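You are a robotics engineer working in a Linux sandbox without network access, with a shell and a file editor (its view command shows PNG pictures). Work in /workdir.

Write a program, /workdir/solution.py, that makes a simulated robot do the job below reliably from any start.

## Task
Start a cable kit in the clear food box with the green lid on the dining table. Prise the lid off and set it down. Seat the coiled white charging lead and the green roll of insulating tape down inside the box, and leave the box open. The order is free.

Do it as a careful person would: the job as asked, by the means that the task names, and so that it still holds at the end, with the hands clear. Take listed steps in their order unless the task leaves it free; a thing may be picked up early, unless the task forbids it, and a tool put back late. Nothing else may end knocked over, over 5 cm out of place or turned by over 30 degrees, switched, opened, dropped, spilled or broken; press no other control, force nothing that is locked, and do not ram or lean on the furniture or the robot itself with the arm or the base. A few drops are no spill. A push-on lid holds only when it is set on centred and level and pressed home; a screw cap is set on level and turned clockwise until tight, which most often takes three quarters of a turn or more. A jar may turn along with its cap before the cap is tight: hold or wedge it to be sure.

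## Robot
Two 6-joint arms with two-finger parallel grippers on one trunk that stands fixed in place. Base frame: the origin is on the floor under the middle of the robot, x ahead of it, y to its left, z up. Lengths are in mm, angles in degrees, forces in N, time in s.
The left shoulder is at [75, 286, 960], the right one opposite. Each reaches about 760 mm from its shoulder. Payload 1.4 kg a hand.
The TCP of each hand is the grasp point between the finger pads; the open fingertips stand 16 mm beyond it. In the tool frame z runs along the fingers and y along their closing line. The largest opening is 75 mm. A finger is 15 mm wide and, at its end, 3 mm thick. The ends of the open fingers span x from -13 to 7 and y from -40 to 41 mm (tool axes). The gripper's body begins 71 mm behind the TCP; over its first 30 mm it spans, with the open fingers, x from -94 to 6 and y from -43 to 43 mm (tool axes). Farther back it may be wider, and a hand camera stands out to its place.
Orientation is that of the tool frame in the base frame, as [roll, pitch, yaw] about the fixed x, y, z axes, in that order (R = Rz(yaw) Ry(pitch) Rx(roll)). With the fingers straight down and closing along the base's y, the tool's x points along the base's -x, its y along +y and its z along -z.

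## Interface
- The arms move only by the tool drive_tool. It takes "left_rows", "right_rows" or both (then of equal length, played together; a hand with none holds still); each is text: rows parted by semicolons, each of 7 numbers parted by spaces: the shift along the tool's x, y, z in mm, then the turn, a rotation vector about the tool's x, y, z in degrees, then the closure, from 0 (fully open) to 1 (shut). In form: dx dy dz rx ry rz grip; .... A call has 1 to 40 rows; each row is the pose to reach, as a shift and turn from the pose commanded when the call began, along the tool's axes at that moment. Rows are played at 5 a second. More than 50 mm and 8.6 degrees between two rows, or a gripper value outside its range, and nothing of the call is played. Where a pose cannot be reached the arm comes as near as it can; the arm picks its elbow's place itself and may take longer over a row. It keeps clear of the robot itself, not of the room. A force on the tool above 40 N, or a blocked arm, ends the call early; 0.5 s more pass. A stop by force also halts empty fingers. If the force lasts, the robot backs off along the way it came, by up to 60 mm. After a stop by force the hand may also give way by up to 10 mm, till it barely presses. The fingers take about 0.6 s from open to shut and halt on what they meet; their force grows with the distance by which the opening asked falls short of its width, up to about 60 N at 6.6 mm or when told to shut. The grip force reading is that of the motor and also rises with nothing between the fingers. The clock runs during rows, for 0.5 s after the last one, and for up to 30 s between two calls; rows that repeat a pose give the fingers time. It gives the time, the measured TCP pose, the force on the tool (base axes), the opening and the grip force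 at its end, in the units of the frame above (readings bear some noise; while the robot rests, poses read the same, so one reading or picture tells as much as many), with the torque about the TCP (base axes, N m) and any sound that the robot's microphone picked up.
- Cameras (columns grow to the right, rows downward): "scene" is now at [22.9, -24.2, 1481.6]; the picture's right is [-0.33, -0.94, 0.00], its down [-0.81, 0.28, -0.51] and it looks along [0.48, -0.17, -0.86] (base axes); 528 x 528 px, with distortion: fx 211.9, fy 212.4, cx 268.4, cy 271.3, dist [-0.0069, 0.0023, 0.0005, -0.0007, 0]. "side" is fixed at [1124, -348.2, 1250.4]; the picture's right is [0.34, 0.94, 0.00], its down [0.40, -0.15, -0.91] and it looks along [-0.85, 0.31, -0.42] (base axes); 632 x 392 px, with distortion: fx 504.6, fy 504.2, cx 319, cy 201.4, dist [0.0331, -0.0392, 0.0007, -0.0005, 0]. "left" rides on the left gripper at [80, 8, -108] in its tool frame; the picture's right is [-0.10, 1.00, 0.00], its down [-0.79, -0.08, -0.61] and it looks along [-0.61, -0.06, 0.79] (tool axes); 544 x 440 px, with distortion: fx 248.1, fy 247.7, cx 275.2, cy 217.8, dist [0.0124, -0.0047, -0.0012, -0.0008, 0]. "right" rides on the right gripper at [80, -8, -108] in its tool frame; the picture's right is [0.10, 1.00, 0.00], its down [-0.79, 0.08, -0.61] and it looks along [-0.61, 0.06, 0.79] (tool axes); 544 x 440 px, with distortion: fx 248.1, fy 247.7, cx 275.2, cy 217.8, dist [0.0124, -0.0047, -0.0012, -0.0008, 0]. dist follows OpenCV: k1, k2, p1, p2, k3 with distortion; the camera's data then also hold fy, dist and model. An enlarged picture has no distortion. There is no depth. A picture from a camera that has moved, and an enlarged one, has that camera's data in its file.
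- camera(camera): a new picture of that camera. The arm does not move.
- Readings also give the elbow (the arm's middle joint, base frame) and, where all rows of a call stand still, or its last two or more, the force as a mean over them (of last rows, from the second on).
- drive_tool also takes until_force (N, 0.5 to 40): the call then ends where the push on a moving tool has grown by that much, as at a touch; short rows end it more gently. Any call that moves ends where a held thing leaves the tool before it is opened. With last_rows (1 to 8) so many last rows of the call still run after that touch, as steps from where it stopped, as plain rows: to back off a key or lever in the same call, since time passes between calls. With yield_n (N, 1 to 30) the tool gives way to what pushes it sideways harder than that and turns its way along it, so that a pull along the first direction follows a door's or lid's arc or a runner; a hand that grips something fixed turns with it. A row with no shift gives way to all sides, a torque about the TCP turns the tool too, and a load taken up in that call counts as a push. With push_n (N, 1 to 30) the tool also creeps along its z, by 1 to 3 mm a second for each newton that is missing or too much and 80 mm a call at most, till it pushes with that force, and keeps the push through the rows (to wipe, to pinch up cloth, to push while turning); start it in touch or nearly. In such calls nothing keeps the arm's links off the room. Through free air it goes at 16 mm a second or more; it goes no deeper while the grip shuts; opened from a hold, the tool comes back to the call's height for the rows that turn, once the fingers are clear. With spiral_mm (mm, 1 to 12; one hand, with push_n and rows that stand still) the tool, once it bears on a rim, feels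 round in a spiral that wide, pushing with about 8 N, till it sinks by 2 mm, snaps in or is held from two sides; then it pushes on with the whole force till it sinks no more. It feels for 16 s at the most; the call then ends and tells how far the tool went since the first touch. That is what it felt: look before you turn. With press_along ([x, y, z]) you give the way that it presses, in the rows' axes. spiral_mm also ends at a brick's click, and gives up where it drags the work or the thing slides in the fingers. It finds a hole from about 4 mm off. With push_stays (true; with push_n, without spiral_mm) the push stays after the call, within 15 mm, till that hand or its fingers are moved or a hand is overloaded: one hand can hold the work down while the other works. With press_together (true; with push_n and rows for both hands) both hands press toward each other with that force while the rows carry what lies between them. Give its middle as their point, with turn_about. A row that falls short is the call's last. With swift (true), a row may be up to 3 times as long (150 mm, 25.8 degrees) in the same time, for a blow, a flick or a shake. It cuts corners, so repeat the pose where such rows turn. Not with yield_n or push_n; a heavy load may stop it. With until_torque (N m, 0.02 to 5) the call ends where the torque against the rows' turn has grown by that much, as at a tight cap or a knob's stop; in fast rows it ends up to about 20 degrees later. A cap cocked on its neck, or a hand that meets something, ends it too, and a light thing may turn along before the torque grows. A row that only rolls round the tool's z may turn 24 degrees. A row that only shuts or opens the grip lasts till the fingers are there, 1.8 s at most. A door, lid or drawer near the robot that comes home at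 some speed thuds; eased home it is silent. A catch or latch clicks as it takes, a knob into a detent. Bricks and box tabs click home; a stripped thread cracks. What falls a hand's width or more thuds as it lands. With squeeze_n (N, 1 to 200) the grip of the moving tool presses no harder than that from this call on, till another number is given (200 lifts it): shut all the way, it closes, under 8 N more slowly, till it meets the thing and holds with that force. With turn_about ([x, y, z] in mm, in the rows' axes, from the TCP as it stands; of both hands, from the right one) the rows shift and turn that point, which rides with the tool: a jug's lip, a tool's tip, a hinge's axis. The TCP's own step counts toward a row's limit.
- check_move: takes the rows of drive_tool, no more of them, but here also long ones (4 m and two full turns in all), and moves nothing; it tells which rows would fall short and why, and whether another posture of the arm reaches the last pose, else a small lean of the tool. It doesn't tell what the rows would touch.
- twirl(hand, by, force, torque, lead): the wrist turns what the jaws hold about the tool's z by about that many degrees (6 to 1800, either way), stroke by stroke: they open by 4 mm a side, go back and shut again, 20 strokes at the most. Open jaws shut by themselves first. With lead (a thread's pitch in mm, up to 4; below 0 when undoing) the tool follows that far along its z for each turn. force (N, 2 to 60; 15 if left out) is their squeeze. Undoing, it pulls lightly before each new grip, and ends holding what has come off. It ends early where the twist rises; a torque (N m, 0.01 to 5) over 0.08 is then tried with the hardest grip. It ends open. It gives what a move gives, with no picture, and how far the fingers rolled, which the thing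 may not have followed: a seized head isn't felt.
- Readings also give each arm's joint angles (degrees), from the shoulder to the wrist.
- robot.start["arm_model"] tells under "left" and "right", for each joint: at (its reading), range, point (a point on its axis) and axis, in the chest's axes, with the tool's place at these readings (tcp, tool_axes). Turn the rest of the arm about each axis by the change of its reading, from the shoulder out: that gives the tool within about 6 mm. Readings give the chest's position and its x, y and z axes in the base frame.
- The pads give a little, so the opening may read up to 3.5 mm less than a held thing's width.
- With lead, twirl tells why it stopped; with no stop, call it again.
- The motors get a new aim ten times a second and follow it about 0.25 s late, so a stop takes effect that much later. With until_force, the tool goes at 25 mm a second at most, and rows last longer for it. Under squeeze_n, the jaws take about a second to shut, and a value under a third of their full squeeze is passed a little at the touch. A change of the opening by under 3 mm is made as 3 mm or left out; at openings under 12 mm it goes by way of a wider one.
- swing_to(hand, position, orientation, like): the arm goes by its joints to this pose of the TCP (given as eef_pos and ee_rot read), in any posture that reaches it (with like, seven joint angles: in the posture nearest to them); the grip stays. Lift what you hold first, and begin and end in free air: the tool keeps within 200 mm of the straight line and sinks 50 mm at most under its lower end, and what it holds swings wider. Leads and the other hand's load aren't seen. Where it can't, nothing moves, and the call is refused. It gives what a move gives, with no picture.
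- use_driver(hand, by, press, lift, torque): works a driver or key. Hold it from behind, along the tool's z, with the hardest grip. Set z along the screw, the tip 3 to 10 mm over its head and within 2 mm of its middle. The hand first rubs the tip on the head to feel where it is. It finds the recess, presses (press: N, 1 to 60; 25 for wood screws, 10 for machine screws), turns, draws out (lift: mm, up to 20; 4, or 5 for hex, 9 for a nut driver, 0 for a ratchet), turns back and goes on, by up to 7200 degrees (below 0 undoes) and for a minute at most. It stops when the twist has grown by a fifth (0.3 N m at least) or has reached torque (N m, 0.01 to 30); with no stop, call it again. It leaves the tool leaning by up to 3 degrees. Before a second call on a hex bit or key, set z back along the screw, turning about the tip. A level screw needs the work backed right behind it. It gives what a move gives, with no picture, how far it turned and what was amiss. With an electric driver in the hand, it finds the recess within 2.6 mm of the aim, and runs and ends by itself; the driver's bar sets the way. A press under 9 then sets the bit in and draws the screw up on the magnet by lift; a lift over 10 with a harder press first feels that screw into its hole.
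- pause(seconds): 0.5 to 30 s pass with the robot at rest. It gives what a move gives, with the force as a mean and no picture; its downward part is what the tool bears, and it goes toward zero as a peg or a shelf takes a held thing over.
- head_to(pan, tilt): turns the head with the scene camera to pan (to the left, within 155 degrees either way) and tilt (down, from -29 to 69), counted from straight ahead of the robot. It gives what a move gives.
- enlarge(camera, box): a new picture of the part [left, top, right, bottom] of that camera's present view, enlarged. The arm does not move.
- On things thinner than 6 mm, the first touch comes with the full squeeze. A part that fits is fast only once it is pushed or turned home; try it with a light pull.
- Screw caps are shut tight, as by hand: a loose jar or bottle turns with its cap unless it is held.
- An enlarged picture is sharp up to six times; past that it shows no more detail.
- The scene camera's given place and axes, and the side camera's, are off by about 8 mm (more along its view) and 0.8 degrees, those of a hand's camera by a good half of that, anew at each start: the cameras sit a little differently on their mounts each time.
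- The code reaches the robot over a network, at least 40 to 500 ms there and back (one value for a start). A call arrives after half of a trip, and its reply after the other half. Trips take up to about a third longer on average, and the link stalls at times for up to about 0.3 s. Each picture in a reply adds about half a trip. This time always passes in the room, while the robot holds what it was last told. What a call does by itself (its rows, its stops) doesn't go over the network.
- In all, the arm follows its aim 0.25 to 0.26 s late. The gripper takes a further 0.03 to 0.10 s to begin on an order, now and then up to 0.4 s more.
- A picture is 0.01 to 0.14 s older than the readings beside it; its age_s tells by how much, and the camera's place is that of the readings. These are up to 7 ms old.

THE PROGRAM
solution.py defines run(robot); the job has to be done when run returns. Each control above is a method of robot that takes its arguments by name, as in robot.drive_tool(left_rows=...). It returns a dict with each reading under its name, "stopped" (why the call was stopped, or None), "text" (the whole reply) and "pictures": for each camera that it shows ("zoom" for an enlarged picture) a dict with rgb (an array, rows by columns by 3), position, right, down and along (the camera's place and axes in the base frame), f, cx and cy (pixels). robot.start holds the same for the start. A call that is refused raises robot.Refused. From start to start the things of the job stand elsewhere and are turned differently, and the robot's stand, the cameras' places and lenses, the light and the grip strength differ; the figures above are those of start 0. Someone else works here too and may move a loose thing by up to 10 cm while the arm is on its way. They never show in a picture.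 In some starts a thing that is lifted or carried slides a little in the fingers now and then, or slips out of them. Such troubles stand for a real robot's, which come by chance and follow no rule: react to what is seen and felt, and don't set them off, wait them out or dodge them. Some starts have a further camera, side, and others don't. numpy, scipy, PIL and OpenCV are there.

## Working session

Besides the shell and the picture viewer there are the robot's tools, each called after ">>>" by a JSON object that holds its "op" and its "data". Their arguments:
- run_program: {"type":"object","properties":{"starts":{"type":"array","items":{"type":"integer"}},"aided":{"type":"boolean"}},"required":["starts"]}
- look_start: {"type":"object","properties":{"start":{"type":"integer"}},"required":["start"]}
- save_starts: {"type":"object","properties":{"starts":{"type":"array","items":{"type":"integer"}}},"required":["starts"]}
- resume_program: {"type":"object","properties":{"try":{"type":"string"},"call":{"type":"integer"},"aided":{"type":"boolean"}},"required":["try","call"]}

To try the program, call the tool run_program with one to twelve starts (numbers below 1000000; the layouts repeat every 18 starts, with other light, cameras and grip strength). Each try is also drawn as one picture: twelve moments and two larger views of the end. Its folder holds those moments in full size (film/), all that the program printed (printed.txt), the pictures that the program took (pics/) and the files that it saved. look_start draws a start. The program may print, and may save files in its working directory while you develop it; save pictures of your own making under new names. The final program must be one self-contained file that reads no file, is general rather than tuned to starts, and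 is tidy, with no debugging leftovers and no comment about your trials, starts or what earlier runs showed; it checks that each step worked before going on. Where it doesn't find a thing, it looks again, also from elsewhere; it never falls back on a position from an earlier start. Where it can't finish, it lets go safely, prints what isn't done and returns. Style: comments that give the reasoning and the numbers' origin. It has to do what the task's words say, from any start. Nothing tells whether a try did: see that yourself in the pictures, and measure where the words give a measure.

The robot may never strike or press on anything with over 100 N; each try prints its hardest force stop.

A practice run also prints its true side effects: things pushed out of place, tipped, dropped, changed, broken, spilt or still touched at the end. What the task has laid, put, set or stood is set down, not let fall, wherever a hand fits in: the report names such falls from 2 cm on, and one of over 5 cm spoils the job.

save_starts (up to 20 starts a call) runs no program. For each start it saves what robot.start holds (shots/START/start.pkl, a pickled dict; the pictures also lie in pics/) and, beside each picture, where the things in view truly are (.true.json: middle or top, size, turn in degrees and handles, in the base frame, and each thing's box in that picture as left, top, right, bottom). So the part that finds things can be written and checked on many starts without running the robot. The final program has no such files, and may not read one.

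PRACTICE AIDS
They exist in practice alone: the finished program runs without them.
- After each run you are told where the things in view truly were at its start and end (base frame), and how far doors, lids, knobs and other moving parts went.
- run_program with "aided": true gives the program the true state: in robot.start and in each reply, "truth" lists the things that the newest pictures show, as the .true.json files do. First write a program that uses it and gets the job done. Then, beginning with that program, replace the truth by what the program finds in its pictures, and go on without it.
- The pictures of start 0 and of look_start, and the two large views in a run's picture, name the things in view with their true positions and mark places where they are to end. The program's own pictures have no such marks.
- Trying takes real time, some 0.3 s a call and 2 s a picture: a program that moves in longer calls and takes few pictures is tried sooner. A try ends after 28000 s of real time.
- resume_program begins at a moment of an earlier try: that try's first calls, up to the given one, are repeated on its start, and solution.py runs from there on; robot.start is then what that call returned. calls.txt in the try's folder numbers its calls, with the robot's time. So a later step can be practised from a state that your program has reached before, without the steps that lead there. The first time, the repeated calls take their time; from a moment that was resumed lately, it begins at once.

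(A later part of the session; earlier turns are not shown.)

```bash
sed -n 760,1200p /workdir/solution.py
```

```text
        view = body.look(arm)
        stand_back(body, [arm])
        yield view, place


def find_lid(body, whole, height):
    """The lid, its top near a height, as the head sees it or else a hand: pose, rays and view."""
    middle = WORK_MIDDLE + height * UP
    for view, place in itertools.chain([(whole, middle)], side_views(body, middle)):
        rough = lid_in_plan(view, place, 520)
        if rough is None or not view.shows(placed(rough, LID)).all():
            continue
        if view is whole:
            view = body.look_closely(whole, rough[0], 130)
        # The distance is free in the fit, and a hand's lean is less sure than the head's.
        fit = fit_lid(view, rough, [30] * 3 + [3 if view.arm else 0.5] * 2 + [10])
        if fit:
            return *fit, view
    raise Trouble("the green lid is nowhere to be seen")


def at_height(view, pose, height):
    """A pose laid level and moved along a view's line of sight, to a known height."""
    camera = view.pose[0]
    sight = pose[0] - camera
    return lying(*(camera + sight * (height - camera[2]) / sight[2]), yaw_of(pose))


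def adjust(body, lid, sightings):
    """Finds the joints' offsets, the head camera's error and the lid's true place together, so that
    all sightings of the level lid agree. Gives the lid and the worst sighting's misfit."""
    def apply(x):
        body.left.offset, body.right.offset, body.head_error = x[:6], x[6:12], x[12:18]
        return lying(*(lid[0] + x[18:21]), yaw_of(lid) + x[21])

    def misfits(x):
        points = placed(apply(x), LID)
        return [outline_misfit(view.pose, points, rays[::3]) for view, rays in sightings]

    # The stated errors: some degrees at the wrists, 8 mm and 0.8 degrees for the head's camera.
    spread = np.array([1.5, 1.5, 1.5, 3, 3, 3] * 2 + [8, 8, 20] + [0.8] * 3 + [25, 25, 4, 3])
    # The joints' play moves whole outlines by a pixel or two, so each counts as a few points only.
    weights = [(0.5 if view.arm else 4.0) * np.sqrt(30 / len(rays)) for view, rays in sightings]

    def residuals(x):
        return np.concatenate([weight * d for weight, d in zip(weights, misfits(x))] + [x / spread])

    fit = least_squares(residuals, np.zeros(22), x_scale=spread, max_nfev=25)
    worst = max(np.sqrt(np.mean(d ** 2)) for d in misfits(fit.x))
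    return apply(fit.x), worst


def calibrate(body):
    """Each hand looks at the shut lid from several sides. Gives the lid's pose."""
    unsure = calibrate_mounts(body, body.arms)
    stand_back(body)
    for pitch in (85, 35):  # other backgrounds for the fingertips; failing these, the given place does
        if unsure:
            body.go({arm: (arm.pose[0], aim(-30 * arm.sign, pitch)) for arm in unsure})
            unsure = calibrate_mounts(body, unsure)
            stand_back(body)
    for _ in range(3):
        lid, rays, view = find_lid(body, body.look(), body.table + SHUT_HEIGHT)
        lid, sightings = at_height(view, lid, body.table + SHUT_HEIGHT), [(view, rays)]
        for aside, heading, slope, distance, roll in STANCES:
            body.go({arm: viewing(arm, lid[0] + [0, aside * arm.sign, 0], -heading * arm.sign, slope,
                                  distance, -roll * arm.sign) for arm in body.arms}, 40)
            for arm in body.arms:
                view = body.look(arm)
                fit = fit_lid(view, lid, [15] * 3 + [5] * 3, arm.pose[0])
                if fit:
                    sightings.append((view, fit[1]))
        lid, worst = adjust(body, lid, sightings)
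        stand_back(body)
        # Outlines that cannot be made to agree mean that the box was moved in between.
        if worst < 4 and all(sum(view.arm is arm for view, _ in sightings) >= 4 for arm in body.arms):
            body.table = lid[0][2] - SHUT_HEIGHT
            return lid
        body.left.offset = body.right.offset = body.head_error = np.zeros(6)
    raise Trouble("the hands' cameras do not agree on where the lid is")


# ---------------------------------------------------------------- room for the hands

def finger_points(gap):
    """Points on the fingers in tool axes. From a tip of 14 by 3 mm, a finger grows wider toward -x
    and thicker; the sizes are from pictures of the hands."""
    points = []
    for z in np.arange(16, -63, -6.0):
        edge = np.interp(-z, [-16, 15, 40, 48], [-7, -34, -62, -90])
        thick = np.interp(-z, [-16, 14, 64], [3, 7, 22])
        points += [(x, y * side, z) for x in np.linspace(edge, 7, 6)
                   for y in (gap / 2, gap / 2 + thick) for side in (1, -1)]
    return np.array(points)


def palm_points(arm):
    """Points on the rest of a hand in tool axes: the fingers' rail, the wrist and the camera."""
    rail = list(itertools.product(np.linspace(-94, 6, 8), np.linspace(-43, 43, 7), (-71, -86, -101)))
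    wrist = [ring(33, 33, z, count=12) + [-44, 0, 0] for z in (-115, -140, -170, -200)]
    camera = np.array(list(itertools.product((-14, 0, 14), repeat=3))) + [80, 8 * arm.sign, -118]
    return np.concatenate([rail, *wrist, camera])


def hand_points(arm, gap):
    return np.r_[finger_points(gap), palm_points(arm)]


def room_for(points, things):
    """How near points come to any of the things, which are given as {kind: pose}."""
    return min([kind.room(pose, points).min() for kind, pose in things.items()], default=np.inf)


def room_inside(box, points):
    """How near each set of points comes to the wall of the open box, on their way straight down."""
    local = within(box, points)
    out, depth = BOX.outside(local), -local[..., 2]
    # The wall is 2 mm thick and leans inward by 6 mm on its way down. A part of the hand may also
    # stay above the rim, or go down well outside.
    return np.max([-out - 2 - 0.09 * depth, -depth, out - 20], 0).min(-1)


# ---------------------------------------------------------------- what lies where

FLOOR = 4.0  # the box's floor over the table
ITEMS = COIL, TAPE  # in the order of packing: the wide grip on the lead needs the box empty


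class Scene:
    """The poses of box, lid and items, as the head last saw them."""

    def __init__(self, body, lid):
        self.body = body
        self.poses = {LID_KIND: lid}
        self.covered, self.sealed = True, True
        # Colour does not tell the table from the wooden floor, so nothing is put nearer to the
        # robot than the box has shown the table to reach.
        self.nearest = placed(lid, LID)[:, 0].min() - 20
        self.whole = self.clutter = None

    def survey(self):
        stand_back(self.body)
        self.whole = self.body.look()
        self.see_lid()
        if not self.covered:
            self.poses[BOX] = self.search(BOX)
        for kind in ITEMS:
            self.poses[kind] = self.search(kind)
        self.clutter = self.find_clutter()

    def see_lid(self):
        """Finds the lid, and whether it covers the box: it does if it shows where the box was. The
        box may have been moved by 10 cm, and that far out the lid's size tells how high it lies."""
        table = self.body.table
        between = table + (SHUT_HEIGHT + LID_THICK) / 2
        seen, _, view = find_lid(self.body, self.whole, table + SHUT_HEIGHT if self.sealed else between)
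        lid = at_height(view, seen, table + SHUT_HEIGHT)
        if not self.sealed:
            self.covered &= length(lid[0] - self.poses[BOX][0]) < (110 if seen[0][2] > between else 50)
        if self.covered:
            self.poses.update({LID_KIND: lid, BOX: lying(*lid[0][:2], table + BOX.height, yaw_of(lid))})
        else:
            self.poses[LID_KIND] = at_height(view, seen, table + LID_THICK)

    def views_for(self, kind):
        """Views that may show a thing, each with a place and how far around that to search: where
        it last was, then whatever is like it on the table, and at last the table from the sides."""
        body, top = self.body, self.body.table + kind.height
        if kind in self.poses:
            place = np.r_[self.poses[kind][0][:2], top]
            yield body.look_closely(self.whole, place, 120 + 1.5 * kind.a), place, 120
        for _, (place, _) in spot(self.whole, kind, WORK_MIDDLE + top * UP, 480):
            yield body.look_closely(self.whole, place, 30 + 1.5 * kind.a), place, 30
        for view, place in side_views(body, np.r_[self.poses[BOX][0][:2], top]):
            yield view, place, 200

    def search(self, kind):
        for view, place, reach in self.views_for(kind):
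            for pose, share in locate(view, kind, place, reach):
                # Other things on the table match half an outline at best. So does an item behind the
                # box's wall, and a weak match counts there and where the thing is expected.
                expected = kind in self.poses and length(pose[0] - self.poses[kind][0]) < 60
                convincing = share > 0.6 or expected or self.in_box(pose)
                if convincing and (kind is not TAPE or shows_green(view, pose)):
                    if kind in ITEMS and self.in_box(pose):
                        return next(locate(view, kind, pose[0] + FLOOR * UP, 10), [pose])[0]
                    return pose
        raise Trouble(f"the {kind.name} is nowhere to be seen")

    def in_box(self, pose):
        return not self.covered and BOX.outside(within(self.poses[BOX], pose[0])) < -15

    def holds(self, kind):
        return kind in self.poses and self.in_box(self.poses[kind])

    def others(self, *kinds):
        return {kind: pose for kind, pose in self.poses.items() if kind not in kinds}

    def confirm_box(self):
        """Looks past the arms at the open box, just before a hand goes into it."""
        box = self.poses[BOX]
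        view = self.body.look_closely(self.whole, box[0] - 35 * UP, 170)
        seen, share = fit_edges(view, BOX, box, [4, 4, 0.5, 0.3, 0.3, 4])
        if share < 0.4 or length(seen[0] - box[0]) > 5:
            raise Trouble("the box is not where it was seen")

    def box_stays(self):
        """Whether the box has kept its place since the survey: the foot of its near wall is then
        still paler than the wood in front. Where sunlight hides that difference, it is taken to."""
        wall = placed(self.poses[BOX], ring(83, 60, 22 - BOX.height, SQUARENESS))
        wall = wall[np.argsort(wall[:, 0])[:14]]
        contrasts = []
        for view in (self.whole, self.body.look()):
            columns, rows = view.pixels([wall, wall - [25, 0, 22]]).round().astype(int).transpose(2, 0, 1)
            on_wall, on_wood = paleness(view.rgb)[rows, columns]
            contrasts.append(np.median(on_wall - on_wood))
        return contrasts[0] < 0.05 or contrasts[1] > contrasts[0] / 2

    def find_clutter(self):
        """The places on the table that show neither wood nor a known thing, ready for queries."""
        view, middle = self.whole, WORK_MIDDLE + self.body.table * UP
        r, g, b = view.rgb.astype(np.float32).transpose(2, 0, 1)
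        usual = np.median(view.plan(r, middle, 200, 10)[0])
        # The wood runs from tan to reddish, and is burnt out where the sun falls on it.
        wood = (r > 0.6 * usual) & (g > 0.5 * r) & (g < 1.03 * r) & ((b < 0.85 * r) | (r > 235))
        free = wood.astype(np.uint8)
        for kind, pose in self.poses.items():  # with their shadows
            outline = hull_of(view.pixels(placed(pose, kind.shape)))
            cv2.polylines(cv2.fillConvexPoly(free, outline, 1), [outline], True, 1, 7)
        free, points, shown = view.plan(cv2.medianBlur(free, 3), middle, 520, 5)
        return KDTree(points[((free == 0) | ~shown) & (points[..., 0] > self.nearest)][:, :2])

    def bare(self, points, margin=42):
        """Whether points lie over bare table. The margin allows for wooden rims, which do not show."""
        return points[:, 0].min() > self.nearest and self.clutter.query(points[:, :2])[0].min() > margin


# ---------------------------------------------------------------- prising the lid

# The box is too light to stay down when its lid is lifted, and too wide for a hand. So one hand,
# the spreader, sets its lower fingertip on the wall and its upper one under the lid's skirt, and
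# opens. The other hand backs the lid from the far side, which gives the lower tip its friction.
# They work near a corner: there the clamp strains the seal too, and the skirt lifts more easily.
SKIRT = 5.0  # how far the lid stands out over the wall
SPREAD_GAP = 10.0  # the opening at which the spreader comes in
TIP_CORNER = np.array([7.0, 0.0, 16.0])  # the fingertips' corner on the camera's side
# The spreader's heading into the wall and its pitch. The lower tip grips only while the fingers
# meet the wall at about 45 degrees; the flatter slant has the hand's rail just clear of the table.
SLANTS = (51, 19), (56, 25)
LEAD = 7.5  # the lower tip is nearer by this angle, a little over the wall's taper, so it alone bears
PLACE = -0.46  # the upper tip's place in half lengths of the side: there the corner's bend begins
BACKING_POINT = np.array([-20.0, 0.0, 1.0])  # on the fingers' slanted edges
BACKING_PITCH = 42.0  # sets these edges upright
# The clamp's force and the spreader's opening, step by step. An arm blocks from about 28 N on.
PRISING = [(4, 10), (8, 10)] + [(force, gap) for force in (12, 15, 19, 24) for gap in (10, 10, 17, 24)]


def facing(lid):
    """The lid's frame, turned by quarters till its x points ahead, and its half sizes along x and y."""
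    quarters = round(yaw_of(lid) / 90)
    a, b = (LID_B, LID_A) if quarters % 2 else (LID_A, LID_B)
    return (lid[0], lid[1] @ turn(UP * -90 * quarters)), a, b


def edge_frame(lid, sign, place):
    """The frame on the left (+1) or right edge of the lid's top, with its x along the edge."""
    frame, a, b = facing(lid)
    y, y_before = b * (1 - abs(np.array([place, place - 0.1])) ** SQUARENESS) ** (1 / SQUARENESS)
    return chain(frame, lying(place * a, sign * y, 0, heading_of([0.1 * a, sign * (y - y_before)])))


def spreader_axes(sign, heading, pitch):
    """Tool axes at the left (+1) or right wall, rolled so that the lower tip leads."""
    z = aim(-heading * sign, pitch)[:, 2]
    inward = np.array([0, -sign, 0.0])
    across = inward - z * (z @ inward)
    along_wall = unit(np.cross(z, across))
    along_wall *= -np.sign(along_wall[2])
    lean = np.arcsin(np.sin(np.radians(LEAD)) / length(across))
    down = along_wall * np.cos(lean) + unit(across) * np.sin(lean)
    return np.c_[np.cross(down * sign, z), down * sign, z]


def spreader_pose(arm, lid, slant, out=0, up=0):
    """The pose that has the upper fingertip at the wall, 2 mm under the skirt."""
    axes = spreader_axes(arm.sign, *slant)
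    tip = np.array([0, arm.sign * (out - SKIRT), up - LID_THICK - 2])
    return chain(edge_frame(lid, arm.sign, PLACE),
                 (tip - axes @ (TIP_CORNER - [0, arm.sign * (SPREAD_GAP / 2 + 3), 0]), axes))


def backer_pose(arm, lid, out=0, up=0):
    """The pose that has both open fingers on the lid's edge, the outer one facing the spreader."""
    frame, a, b = facing(lid)
    axes = aim(-90 * arm.sign, BACKING_PITCH)
    edge = np.array([33 - 0.6 * a, arm.sign * (b + out), up - 3])
    return chain(frame, (edge - axes @ BACKING_POINT, axes))


def lid_from_hand(body, arm, lid):
    """The lid's pose as one hand sees it nearby, which takes out what calibration leaves over."""
    fit = fit_lid(body.look(arm), lid, [4] * 3 + [1.5] * 3, arm.pose[0])
    if fit is None or length(fit[0][0] - lid[0]) > 20:
        raise Trouble("the lid is not where it was seen")
    return fit[0]


def spreading_ways(body, lid):
    """The hands, places and slants that are in reach, each with the points that the hand sweeps."""
    ways = {}
    for arm, slant in itertools.product(body.arms, SLANTS):
        poses = [spreader_pose(arm, lid, slant, out) for out in (0, 12, 25)]
        backer = body.other(arm)
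        if arm.reaches(poses[0]) and backer.reaches(backer_pose(backer, lid)):
            ways[arm, slant] = np.concatenate([placed(pose, hand_points(arm, 26)) for pose in poses])
    return ways


def prise(body, lid, spreader, slant):
    """One go at the lid. True if the seal was heard to pop."""
    backer = body.other(spreader)
    seen = lid

    def stand(out, up=0):
        return {spreader: spreader_pose(spreader, seen, slant, out, up),
                backer: backer_pose(backer, lid, out, up)}

    spreader.gap_command, backer.gap_command = SPREAD_GAP, 66
    body.go(stand(50, 70), 40)
    for out, up in ((25, 25), (12, 0)):
        seen = lid_from_hand(body, spreader, seen)
        body.go(stand(out, up), 15, exact=True)
    seen = lid_from_hand(body, spreader, seen)
    body.go(stand(2), 5, exact=True)
    touch, trim = stand(-1), {spreader: 0, backer: 0}
    inward = facing(lid)[0][1][:, 1] * -spreader.sign
    lower_tip = TIP_CORNER + [0, spreader.sign * (SPREAD_GAP / 2 + 3), 0]

    def clamp(push):
        # The spreader pushes square to the wall, which leans by 6 degrees. The backer bears higher
        # up, and leans down a little to keep the box from tipping.
        pushes = (spreader, inward + UP / 10, lower_tip), (backer, -inward - UP / 5, BACKING_POINT)
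        body.ease({arm: arm.pressing(touch[arm], way * push, point) + trim[arm]
                   for arm, way, point in pushes})

    body.sounds = ""
    try:
        for force, gap in PRISING:
            spreader.gap_command = gap
            clamp(force)
            if "pop" in body.sounds:
                break
            if gap == SPREAD_GAP:  # all but the give along the push is made up for
                for arm, (p, R) in touch.items():
                    give = inward * ((arm.pose[0] - p) @ inward)
                    trim[arm] = trim[arm] + arm.angles((p + give, R)) - arm.q
    finally:
        if "pop" in body.sounds:  # lets the lid down on the rim again
            spreader.gap_command = SPREAD_GAP
        body.ease({arm: arm.angles(pose) for arm, pose in stand(0, 2).items()}, rows=8)
        body.go(stand(20, 4), 6)
        body.go(stand(45, 50), 20)
    return "pop" in body.sounds


# ---------------------------------------------------------------- moving the lid

# The loose lid is pinched where it stands out over the wall, with the hand nearly level.
PINCH_GAP = 26.0
PINCH_PITCH = 5.0
LID_LIFT = 55.0  # the far edge hangs about 15 mm low, and has to pass the rim even if the arm sags
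LAYING_PITCH = 15.0  # keeps the hand's rail off the table while the lid's far edge is on it


def pinch_pose(arm, lid, heading, out=0, up=0):
    """The pose with the lid's edge between the fingers. The lower tip goes 2 mm beyond the wall:
    the box yields, and so the finger is surely as far under the skirt as it can be."""
    frame, _, half = facing(lid)
    axes = aim(-heading * arm.sign, PINCH_PITCH, -90 * arm.sign)
    along = -half * np.cos(np.radians(heading))  # so that the fingers point at the lid's middle
    tip = np.array([along, arm.sign * (half - SKIRT - 2 + out), up - LID_THICK / 2])
    return chain(frame, (tip - axes @ [0, 0, 16], axes))


def laying_pose(arm, held, place, heading, table):
    """The pose that has the held lid's middle over a place and its far edge on the table."""
    axes = aim(heading, LAYING_PITCH, -90 * arm.sign)
    lid = chain((np.zeros(3), axes), held)
    return np.r_[place[:2] - lid[0][:2], table - placed(lid, LID)[:, 2].min()], axes


def laying_place(scene, arm, held):
    """The nearest bare place for the lid and the heading for the hand, with a cost; or None."""
    body, box, things = scene.body, scene.poses[BOX], scene.others(BOX, LID_KIND)
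    places = []
    for ahead, aside, heading in itertools.product(range(-20, 241, 20), range(0, 381, 20), (80, 60, 40)):
        place = box[0] + [ahead, aside * arm.sign, 0]
        places.append((np.hypot(ahead, aside) + (80 - heading), place, -heading * arm.sign))
    hand = hand_points(arm, 36)
    for cost, place, heading in sorted(places, key=lambda place: place[0]):
        pose = laying_pose(arm, held, place, heading, body.table)
        outline = placed(chain(pose, held), LID[::3]) * [1, 1, 0] + UP * body.table
        flat = lying(*place[:2], 0, yaw_of(chain(pose, held)))
        if any(LID_KIND.outside(within(flat, thing[0])) < 0 for thing in things.values()):
            continue
        back = pose[0] - 30 * level(heading) - 16 * UP, pose[1]
        if (room_for(outline, {BOX: box}) > 25 and room_for(outline, things) > 35
                and room_for(np.r_[placed(pose, hand), placed(back, hand)], {BOX: box, **things}) > 12
                and scene.bare(placed(flat, np.r_[LID_TOP, LID_TOP / 3]))
                and arm.reaches(pose) and arm.reaches(back)):
            return cost, place, heading
    return None


def held_lid(body, arm, expected):
    """The lid's pose in the hand, as its camera sees it; in doubt, the pose last seen."""
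    if arm.gap < 3:
        raise Trouble("the lid is not in the hand")
    fit = fit_lid(body.look(arm), chain(arm.pose, expected), [4] * 3 + [6] * 3, arm.pose[0])
    return (within(arm.pose, fit[0][0]), arm.pose[1].T @ fit[0][1]) if fit else expected


def lay_lid(body, arm, held, place, heading):
    """Carries the lid level to a place and lays it down, its far edge first."""
    pose = laying_pose(arm, held, place, heading, body.table)
    axes = aim(heading, PINCH_PITCH, -90 * arm.sign)
    height = BOX.height + 3 * STICKING - placed(chain((np.zeros(3), axes), held), LID)[:, 2].min()
    if arm.pose[0][2] < body.table + height - STICKING:
        body.rise(arm, height, 8)
    body.go({arm: (np.r_[pose[0][:2], body.table + height], axes)}, 15)
    body.go({arm: (pose[0] + 20 * UP, pose[1])}, 12)
    held = held_lid(body, arm, held)
    pose = laying_pose(arm, held, place, heading, body.table - 1)
    body.creep(arm, pose, 4)
    # The near edge sinks with the lower finger, till that is just over the table.
    spare = placed(pose, hand_points(arm, 36))[:, 2].min() - body.table - 4
    for gap in (18, 27, 36):
        arm.gap_command = gap
        body.creep(arm, (pose[0] - UP * spare * (gap - 9) / 27, pose[1]), 3)
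    body.shift(arm, -25 * level(heading))
```

```bash
sed -n 1200,1660p /workdir/solution.py
```

```text
def pinching_way(scene, tries):
    """The arm and heading for the pinch, the lid's pose in that hand, and where to lay the lid.
    The arms take turns after a failure: a lid that lies askew stands out on one side at least."""
    lid, things = scene.poses[LID_KIND], scene.others(BOX, LID_KIND)
    plans = []
    for arm in scene.body.arms:
        heading = next((h for h in (90, 86, 82, 78, 74) if all(
            arm.reaches(pinch_pose(arm, lid, h, *at)) for at in ((0, 0), (30, 0), (0, LID_LIFT)))), None)
        if heading:
            # The lid lines up with the pads.
            flat = pinch_pose(arm, lid, heading)[0], aim(-heading * arm.sign, 0, -90 * arm.sign)
            held = within(flat, lid[0]), flat[1].T @ lid[1]
            laying = laying_place(scene, arm, held)
            room = room_for(placed(pinch_pose(arm, lid, heading, 15), hand_points(arm, PINCH_GAP)), things)
            if laying:
                cost = laying[0] + 10 * (90 - heading) - 10 * min(room, 15) + 300 * tries[arm]
                plans.append((cost, arm, heading, held, laying[1:]))
    if not plans:
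        raise Trouble("there is no room for the lid")
    return min(plans, key=lambda plan: plan[0])[1:]


def take_lid_off(scene, arm, heading, held, laying):
    body, lid = scene.body, scene.poses[LID_KIND]
    arm.gap_command = PINCH_GAP
    body.go({arm: pinch_pose(arm, lid, heading, 50, 60)})
    for out, up, speed in ((30, 25, 15), (14, 0, 15), (0, 0, 4)):
        lid = lid_from_hand(body, arm, lid)
        body.go({arm: pinch_pose(arm, lid, heading, out, up)}, speed, exact=True)
    body.grip({arm: 0})
    pinch, lifted = arm.pose, pinch_pose(arm, lid, heading, 2, LID_LIFT)
    try:
        if arm.gap >= 3:
            body.go({arm: lifted}, 6)
        held = held_lid(body, arm, held)
        if not scene.box_stays():
            raise Stuck("the box comes along with the lid")
        lay_lid(body, arm, held, *laying)
    except Trouble:
        if arm.gap >= 3 and arm.gap_command == 0:  # still in the hand: back to where it was
            body.rise(arm, SHUT_HEIGHT + LID_LIFT, 8)
            body.go({arm: lifted}, 8)
            body.creep(arm, pinch)
        body.grip({arm: max(arm.gap_command, PINCH_GAP)})
        body.shift(arm, -30 * level(heading_of(arm.pose[1][:, 2])))
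        raise


# ---------------------------------------------------------------- moving the items

# The lead is gripped from outside across its narrow side. The tape is gripped by its wall, with one
# finger in the hole: that keeps the hand slim enough for the corner that the lead leaves free.
OPENING = {COIL: WIDEST, TAPE: 34.0}
HELD_WIDTH = {COIL: 66.0, TAPE: 15.0}
ASIDE = {COIL: 0.0, TAPE: 22.0}  # from the middle between the fingers to the item's middle
HEADINGS = range(-105, 106, 15)
PITCHES = 68, 60, 52, 44, 36  # the steeper, the more room in the box; the flatter, the more reach
CARRYING = BOX.height + 22  # how far an item is lifted
RAKING_GAP = 30.0  # two fingertips this far apart keep the lead from turning away
CLEAR = 7.0  # what calibration and friction leave over is about 4 mm

# A way to set an item into the box. It passes the rim at `entry`, well clear of the walls, and lower
# down moves over to `place`, snug at a wall: if it meets the wall, the light box just gives way.
Seat = collections.namedtuple("Seat", "worth arm entry place heading pitch aside")
# A way to slide an item: the fingers, at that opening, come down `beyond` its middle.
Drag = collections.namedtuple("Drag", "arm heading pitch gap beyond")


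def grip_pose(kind, place, heading, pitch, aside, up=0):
    """The pose at an item with its top at a place, which has the fingertips 5 mm over the ground."""
    axes = aim(heading, pitch)
    return place + up * UP - axes @ [-4.5, aside, 25 - kind.height], axes


def awkwardness(arm, place, heading):
    """How far a heading lies from the arm's own, in degrees."""
    return abs(heading - heading_of(place - arm.points[0]))


def hand_fits(scene, arm, kind, pose, gap):
    """Whether a hand reaches a pose at an item and can come straight down to it."""
    points, box = placed(pose, hand_points(arm, gap)), scene.poses[BOX]
    if scene.in_box(pose):
        room = min(room_inside(box, points), room_for(points, scene.others(kind, BOX)))
    else:
        room = room_for(points, scene.others(kind))
    return room > CLEAR and arm.reaches(pose) and arm.reaches((pose[0] + 30 * UP, pose[1]))


def gripping_headings(coil, slants=(0, 12, -12)):
    """The headings at which the open fingers straddle the lead, the squarest first."""
    headings = [wrapped(yaw_of(coil) + half) + slant for slant in slants for half in (0, 180)]
    return [heading for heading in headings if abs(heading) < 115]


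def picking_heading(scene, arm, kind, pose, pitch, aside, toward):
    """The heading at which an item can be gripped and then turned to another heading, or None."""
    if kind is COIL:
        headings = gripping_headings(pose)
    else:
        headings = sorted(HEADINGS, key=lambda h: awkwardness(arm, pose[0], h) + abs(h - toward))
    return next((h for h in headings if abs(h - toward) < 160 and hand_fits(
        scene, arm, kind, grip_pose(kind, pose[0], h, pitch, aside), OPENING[kind])), None)


def entry_for(box, place, own, hand):
    """Where an item with the points `own` best passes the rim on its way to a place, together with
    the points `hand`, and the room that it has there."""
    inward = -np.sign(within(box, place)) * list(itertools.product(range(0, 21, 4), (0, 4, 8, 12), [0]))
    entries = (place + inward @ box[1].T)[:, None]
    in_the_rim = (entries + own) * [1, 1, 0] + (box[0][2] - 15) * UP
    room = np.minimum(room_inside(box, in_the_rim), room_inside(box, entries + hand) + 4).clip(max=11)
    best = np.argmax(room - np.linalg.norm(inward, axis=1) / 10)
    return entries[best, 0], room[best]


def seats(scene, kind, under=None):
    """The seats for an item on the box's floor, or else on the item `under`, the best first. A seat
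    is worth as much as it leaves room, between the items and for passing the rim."""
    box = scene.poses[BOX]
    other, = set(ITEMS) - {kind}
    beside = {thing: pose for thing, pose in scene.others(kind, BOX).items() if not scene.holds(thing)}
    top = kind.height + FLOOR - BOX.height + (under.height if under else 0)
    grid = placed(box, [(x, y, top) for x in range(-50, 51, 2) for y in range(-28, 29, 2)])
    corners = sorted(placed(box, list(itertools.product((-48, 48), (-24, 24), [top]))), key=lambda p: p[0])
    releasing_hand = hand_points(scene.body.left, HELD_WIDTH[kind] + 8)

    def gaps(places, own):
        if under:
            return 12 - np.linalg.norm((places - scene.poses[under][0])[:, :2], axis=1)
        if scene.holds(other):
            return other.room(scene.poses[other], places[:, None] + own)
        # The item still to come goes into a near corner, where the arms reach down most steeply.
        return np.max([np.linalg.norm(places[:, None] + own - corner, axis=2).min(1) - other.b
                       for corner in corners[:2]], 0)

    ways = []
    for heading in HEADINGS:
        own = placed(lying(0, 0, 0, heading), kind.shape[::3])
        places = grid[(room_inside(box, grid[:, None] + own) > 0) & (gaps(grid, own) > 2)]
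        for pitch, aside in itertools.product(PITCHES if len(places) else (), {ASIDE[kind], -ASIDE[kind]}):
            hand = placed(grip_pose(kind, 0, heading, pitch, aside), releasing_hand)
            hand = hand[hand[:, 2] + top < 5]  # what goes below the rim
            room = gaps(places, own)
            if scene.holds(other) and not under:
                room = np.minimum(room, gaps(places, hand[hand[:, 2] < 12]))
            room[room_inside(box, places[:, None] + hand) < 0] = 0
            place = places[room.argmax()]
            if room.max() <= 2 or room_for(place + hand, beside) < CLEAR:
                continue
            entry, passing = entry_for(box, place, own, hand)
            for arm in scene.body.arms:
                worth = min(room.max(), 16) + passing + pitch / 8 - awkwardness(arm, place, heading) / 60
                if arm.reaches(grip_pose(kind, place, heading, pitch, aside)):
                    ways.append(Seat(worth, arm, entry, place, heading, pitch, aside))
    return sorted(ways, key=lambda seat: -seat.worth)


def packing_way(scene, kind, pose, ways, slack=8):
    """The best of the good seats that the item can be picked up for, with the heading and pitch of
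    that. Pitches 8 degrees apart still do: the item's high edge then settles by a centimetre."""
    tried = set()
    choices = [(seat.worth - 3 * flatter, seat, seat.pitch - 8 * flatter)
               for seat in ways for flatter in (0, 1)]
    for worth, seat, pitch in sorted(choices, key=lambda choice: -choice[0]):
        key = seat.arm, pitch, seat.aside, seat.heading > 0
        if worth > ways[0].worth - slack and key not in tried:
            tried.add(key)
            heading = picking_heading(scene, seat.arm, kind, pose, pitch, seat.aside, seat.heading)
            if heading is not None:
                return seat, heading, pitch
    return None


def close_in(scene, arm, kind, heading, pitch, aside):
    """Brings a hand to just over an item, by its own camera. Gives the item's pose."""
    body, pose = scene.body, scene.poses[kind]
    body.go({arm: grip_pose(kind, pose[0], heading, pitch, aside, CARRYING + 25)}, 40)
    # The camera of the flattest hand has to stay higher, to see the hole in the item.
    heights = (70, kind.height + 12, kind.height + 6) if pitch > min(PITCHES) else (62, 48)
    for up in heights:
        body.creep(arm, grip_pose(kind, pose[0], heading, pitch, aside, up), 12)
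        seen = next(locate(body.look(arm), kind, pose[0], 20, [yaw_of(pose)]), [None])[0]
        if seen is None or length(seen[0] - pose[0]) > 18:
            raise Trouble(f"the {kind.name} is not where it was seen")
        pose = seen
    return pose


def has_hold(arm, kind):
    return abs(arm.gap - HELD_WIDTH[kind]) < 7


def held_item(body, arm, kind, expected):
    """An item's pose in the hand, in which it may have slid. Where its outline does not stand out
    from what is behind it, the pose last seen is kept."""
    if not has_hold(arm, kind):
        raise Trouble(f"the {kind.name} is not in the hand")
    pose, share = fit_edges(body.look(arm), kind, chain(arm.pose, expected), [3, 3, 3, 4, 4, 6])
    return (within(arm.pose, pose[0]), arm.pose[1].T @ pose[1]) if share > 0.65 else expected


def setting_pose(kind, held, axes, place, up):
    """The pose with these axes that has a held item that far over where its top is at a place."""
    points = placed(chain((np.zeros(3), axes), held), kind.shape)
    return place + up * UP - np.r_[points[:, :2].mean(0), points[:, 2].min() + kind.height], axes


def let_go(body, arm, gap):
    """Opens a hand that far and draws it straight up."""
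    body.grip({arm: gap})
    body.shift(arm, 30 * UP)
    body.rise(arm, CARRYING + 35)


def lower_into_box(scene, kind, seat, held):
    body, arm, axes = scene.body, seat.arm, aim(seat.heading, seat.pitch)
    ground = seat.place[2] - kind.height - body.table
    body.go({arm: setting_pose(kind, held, axes, seat.entry, CARRYING - ground)}, 20)
    held = held_item(body, arm, kind, held)
    scene.confirm_box()
    for place, height in ((seat.entry, BOX.height + 8), (seat.entry, 45), (seat.place, 36)):
        if body.creep(arm, setting_pose(kind, held, axes, place, height - ground), 8) > 14:
            raise Trouble(f"the {kind.name} does not pass the box's rim")
        if not has_hold(arm, kind):
            raise Trouble(f"the {kind.name} is not in the hand")
    # An item that comes to rest on the other one stays 2 cm short. It is then tried a little farther.
    for farther in (0, 7):
        place = seat.place + farther * level(heading_of(seat.place - scene.poses[BOX][0]))
        if farther:
            body.creep(arm, setting_pose(kind, held, axes, place, 36 - ground))
        if body.creep(arm, setting_pose(kind, held, axes, place, -2), 4) < 14:
            return
    raise NoSeat(f"the {kind.name} does not go down into its seat")


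def pick(scene, arm, kind, heading, pitch, aside):
    """Shuts a hand on an item. Gives the item's pose in the room and in the hand."""
    body = scene.body
    arm.gap_command = OPENING[kind]
    pose = close_in(scene, arm, kind, heading, pitch, aside)
    over, grip = (grip_pose(kind, pose[0], heading, pitch, aside, up) for up in (kind.height + 2, 0))
    body.creep(arm, over)
    if body.creep(arm, grip) > 7:
        raise Trouble(f"a finger came down on the {kind.name}")
    held = within(arm.pose, pose[0]), arm.pose[1].T @ pose[1]
    body.grip({arm: 0}, 40)  # firm for things this light, and gentle on the lead
    return pose, held


def pack(scene, kind, seat, heading, pitch):
    """Picks an item up at that heading and pitch, and sets it into the box."""
    body, arm = scene.body, seat.arm
    pose, held = pick(scene, arm, kind, heading, pitch, seat.aside)
    lifted, high = (grip_pose(kind, pose[0], heading, pitch, seat.aside, up) for up in (25, CARRYING))
    try:
        if has_hold(arm, kind):
            body.go({arm: lifted}, 8)
        held = held_item(body, arm, kind, held)
        body.go({arm: high}, 15)
        lower_into_box(scene, kind, seat, held)
        scene.poses[kind] = lying(*seat.place, seat.heading)
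    except Trouble:
        if has_hold(arm, kind):  # back to where it lay, which is known to be free
            body.rise(arm, CARRYING + kind.height)
            body.go({arm: high}, 20)
            for up in (20, -2):
                body.creep(arm, setting_pose(kind, held, high[1], pose[0], up), 8)
        raise
    finally:
        let_go(body, arm, HELD_WIDTH[kind] + 9)


def sliding_pose(kind, place, drag, up=0):
    return grip_pose(kind, place + drag.beyond * level(drag.heading), drag.heading, drag.pitch, 0, up)


def drag_fits(scene, kind, drag, place):
    return hand_fits(scene, drag.arm, kind, sliding_pose(kind, place, drag), drag.gap)


def drags(scene, kind):
    """The ways in which an item can be drawn away from where it lies, the best first. Shut fingers
    catch in the tape's hole. The lead is gripped; where it lies too close to something for that, the
    pads' ends drag it, which takes steep fingers; and from the edge of reach it is raked in."""
    pose, arms = scene.poses[kind], scene.body.arms
    ways = list(itertools.product(arms, HEADINGS, PITCHES if kind is TAPE else PITCHES[:2], [0], [0]))
    if kind is COIL:
        straddling = gripping_headings(pose, slants=(0, 10, -10, 20, -20))
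        ways += itertools.product(arms, straddling, PITCHES, [WIDEST], [0])
        for arm, heading, pitch in itertools.product(arms, range(-30, 31, 15), PITCHES[2:]):
            # The slanting fingers pass 5 mm behind the lead's upper edge.
            far_side = (kind.shape @ pose[1].T @ level(heading)).max()
            beyond = far_side + (kind.height - 5) / np.tan(np.radians(pitch)) + 5
            if scene.bare(placed(lying(*pose[0], heading), [[beyond, 0, 0]]), 25):
                ways.append((arm, heading, pitch, RAKING_GAP, beyond))

    def cost(drag):
        stretch = length(pose[0] - drag.arm.points[0]) / 4 + awkwardness(drag.arm, pose[0], drag.heading)
        slant = abs(wrapped(drag.heading - yaw_of(pose), 180))
        return stretch + abs(drag.pitch - 64) + (2 * slant - 75 if drag.gap == WIDEST else drag.beyond)

    ways = [drag for drag in map(Drag._make, ways) if drag_fits(scene, kind, drag, pose[0])]
    return sorted(ways, key=cost)


def draws(scene, kind, drag, shift):
    """Whether an item can be drawn by that much in that way. A rake pulls straight back only."""
    if drag.beyond and unit(shift) @ level(drag.heading) > -0.95:
        return False
    places = scene.poses[kind][0] + np.outer([1, 2 / 3, 1 / 3], shift)
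    return all(drag_fits(scene, kind, drag, place) for place in places)


def slide(scene, kind, goal, drag):
    """Draws an item over the table to a place."""
    body, arm, gripping = scene.body, drag.arm, drag.gap == WIDEST
    arm.gap_command = drag.gap
    if gripping:
        start = pick(scene, arm, kind, drag.heading, drag.pitch, 0)[0][0]
    else:
        start = close_in(scene, arm, kind, drag.heading, drag.pitch, 0)[0]
        for up in (kind.height + 6, 0) if drag.beyond else (kind.height - 13,):
            body.creep(arm, sliding_pose(kind, start, drag, up))
    shift = (goal - start) * [1, 1, 0]
    bearing, axes = arm.pose_at(arm.command)  # the command's lead keeps the fingers down
    try:
        body.go({arm: (bearing + shift, axes)}, 8)
        if gripping:
            body.creep(arm, sliding_pose(kind, start + shift, drag, -2))
        scene.poses[kind] = goal, scene.poses[kind][1]
    finally:
        let_go(body, arm, drag.gap)


def move_aside(scene, kind, suits):
    """Slides an item over the table to the nearest pose that suits."""
    ways = drags(scene, kind)
    if not ways:
        raise Trouble(f"the {kind.name} is out of reach")
    start, axes = scene.poses[kind]
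    others, outline = scene.others(kind), kind.shape[::4] @ axes.T
    least = min(room_for(start + outline, others) - 1, 12)
    for shift in sorted(itertools.product(range(-240, 241, 20), repeat=2), key=length)[1:]:
        # It is drawn 15 mm farther than it has to, as it lags behind the fingers.
        enough, goal = (start + np.r_[shift, 0] * (1 + more / length(shift)) for more in (0, 15))
        if (room_for(goal + outline, others) > 20 and scene.bare(goal + outline)
                and room_for(np.linspace(start, goal, 12)[:, None] + outline, others) > least):
            drag = next((drag for drag in ways if draws(scene, kind, drag, goal - start)), None)
            if drag and suits((enough, axes)) and suits((goal, axes)):
                return slide(scene, kind, goal, drag)
    raise Trouble(f"there is no room to move the {kind.name}")


def work_on_item(scene, kind, tries):
    """The next step toward having an item in the box."""
    other, = set(ITEMS) - {kind}
    ways = seats(scene, kind)
    if scene.holds(other) and (not ways or tries[kind] >= 2):
        # The first item lies in the way. It is seated anew, and failing that the second goes on top.
        again = not tries["reseat"] and packing_way(scene, other, scene.poses[other], seats(scene, other))
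        if again:
            tries["reseat"], tries[kind] = 1, 0
            return pack(scene, other, *again)
        ways = seats(scene, kind, other)
    if not ways:
        raise Trouble(f"no hand reaches into the box with the {kind.name}")
    # A way that has failed more than once gives place to others.
    ways = sorted((seat._replace(worth=seat.worth - 4 * max(tries[kind, seat.arm, seat.heading] - 1, 0))
                   for seat in ways), key=lambda seat: -seat.worth)
    slack = 8 + 3 * tries[kind, "slide"]  # where sliding the item has not helped, a poorer seat will do
    plan = packing_way(scene, kind, scene.poses[kind], ways, slack)
    if not plan:
        tries[kind, "slide"] += 1
        return move_aside(scene, kind, lambda pose: packing_way(scene, kind, pose, ways, slack))
    tries[kind, plan[0].arm, plan[0].heading] += 1
    try:
        pack(scene, kind, *plan)
    except NoSeat:
        tries[kind] += 1
        raise


# ---------------------------------------------------------------- the job

MOST_STEPS = 24  # five steps do it if all goes well
MOST_REPEATS = 6  # of one and the same trouble


def work_on_seal(scene, tries):
    """Prises the lid, or first slides away what lies in the spreader's way."""
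    body, lid = scene.body, scene.poses[LID_KIND]
    items = scene.others(BOX, LID_KIND)
    ways = spreading_ways(body, lid)
    if not ways:
        raise Trouble("the box is out of reach")
    # A way that has failed gives place to the next, and the flatter slant is the surer one.
    cramped = {way: room_for(points, items) < 10 for way, points in ways.items()}
    way = min(ways, key=lambda way: 3 * tries[way] + SLANTS.index(way[1]) + 2 * cramped[way])
    for kind, pose in items.items():
        if kind.room(pose, ways[way]) < 10:
            return move_aside(scene, kind, lambda pose: kind.room(pose, ways[way]) > 15)
    tries[way] += 1
    popped = prise(body, lid, *way)
    # After every third silent go, a lift shows whether the seal has given all the same.
    scene.sealed = not popped and sum(tries[way] for way in ways) % 3 > 0
    if not popped:
        raise Trouble("the lid's seal has not given")


def work_on_lid(scene, tries):
    """Takes the lid off. The fingers may wedge a loose lid once; if it sticks twice, the seal holds."""
    arm, *way = pinching_way(scene, tries)
    tries[arm] += 1
    try:
        take_lid_off(scene, arm, *way)
    except Stuck:
        tries["stuck"] += 1
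        scene.sealed = tries["stuck"] % 2 == 0
        raise


def left_to_do(scene):
    jobs = ["take the lid off"] if scene is None or scene.covered else []
    return jobs + [f"seat the {kind.name}" for kind in ITEMS if scene is None or not scene.holds(kind)]


def next_step(scene, tries):
    if not scene.covered:
        work_on_item(scene, next(kind for kind in ITEMS if not scene.holds(kind)), tries)
    elif scene.sealed:
        work_on_seal(scene, tries)
    else:
        work_on_lid(scene, tries)


def run(robot):
    body, scene = Body(robot), None
    tries, troubles = collections.Counter(), collections.Counter()
    for step in itertools.count():
        giving_up = step == MOST_STEPS or MOST_REPEATS in troubles.values()
        try:
            scene = scene or Scene(body, calibrate(body))
            # Every step ends with the hands empty. They draw back, and a new look checks the step.
            scene.survey()
            if not left_to_do(scene):
                print("The lid is off, and the lead and the tape lie in the open box.")
                return
            if not giving_up:
                next_step(scene, tries)
        except Trouble as trouble:
            print(f"Trouble: {trouble}.")
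            troubles[str(trouble)] += 1
        if giving_up:
            print("Not done:", ", ".join(left_to_do(scene)) or "the last check")
            return
```

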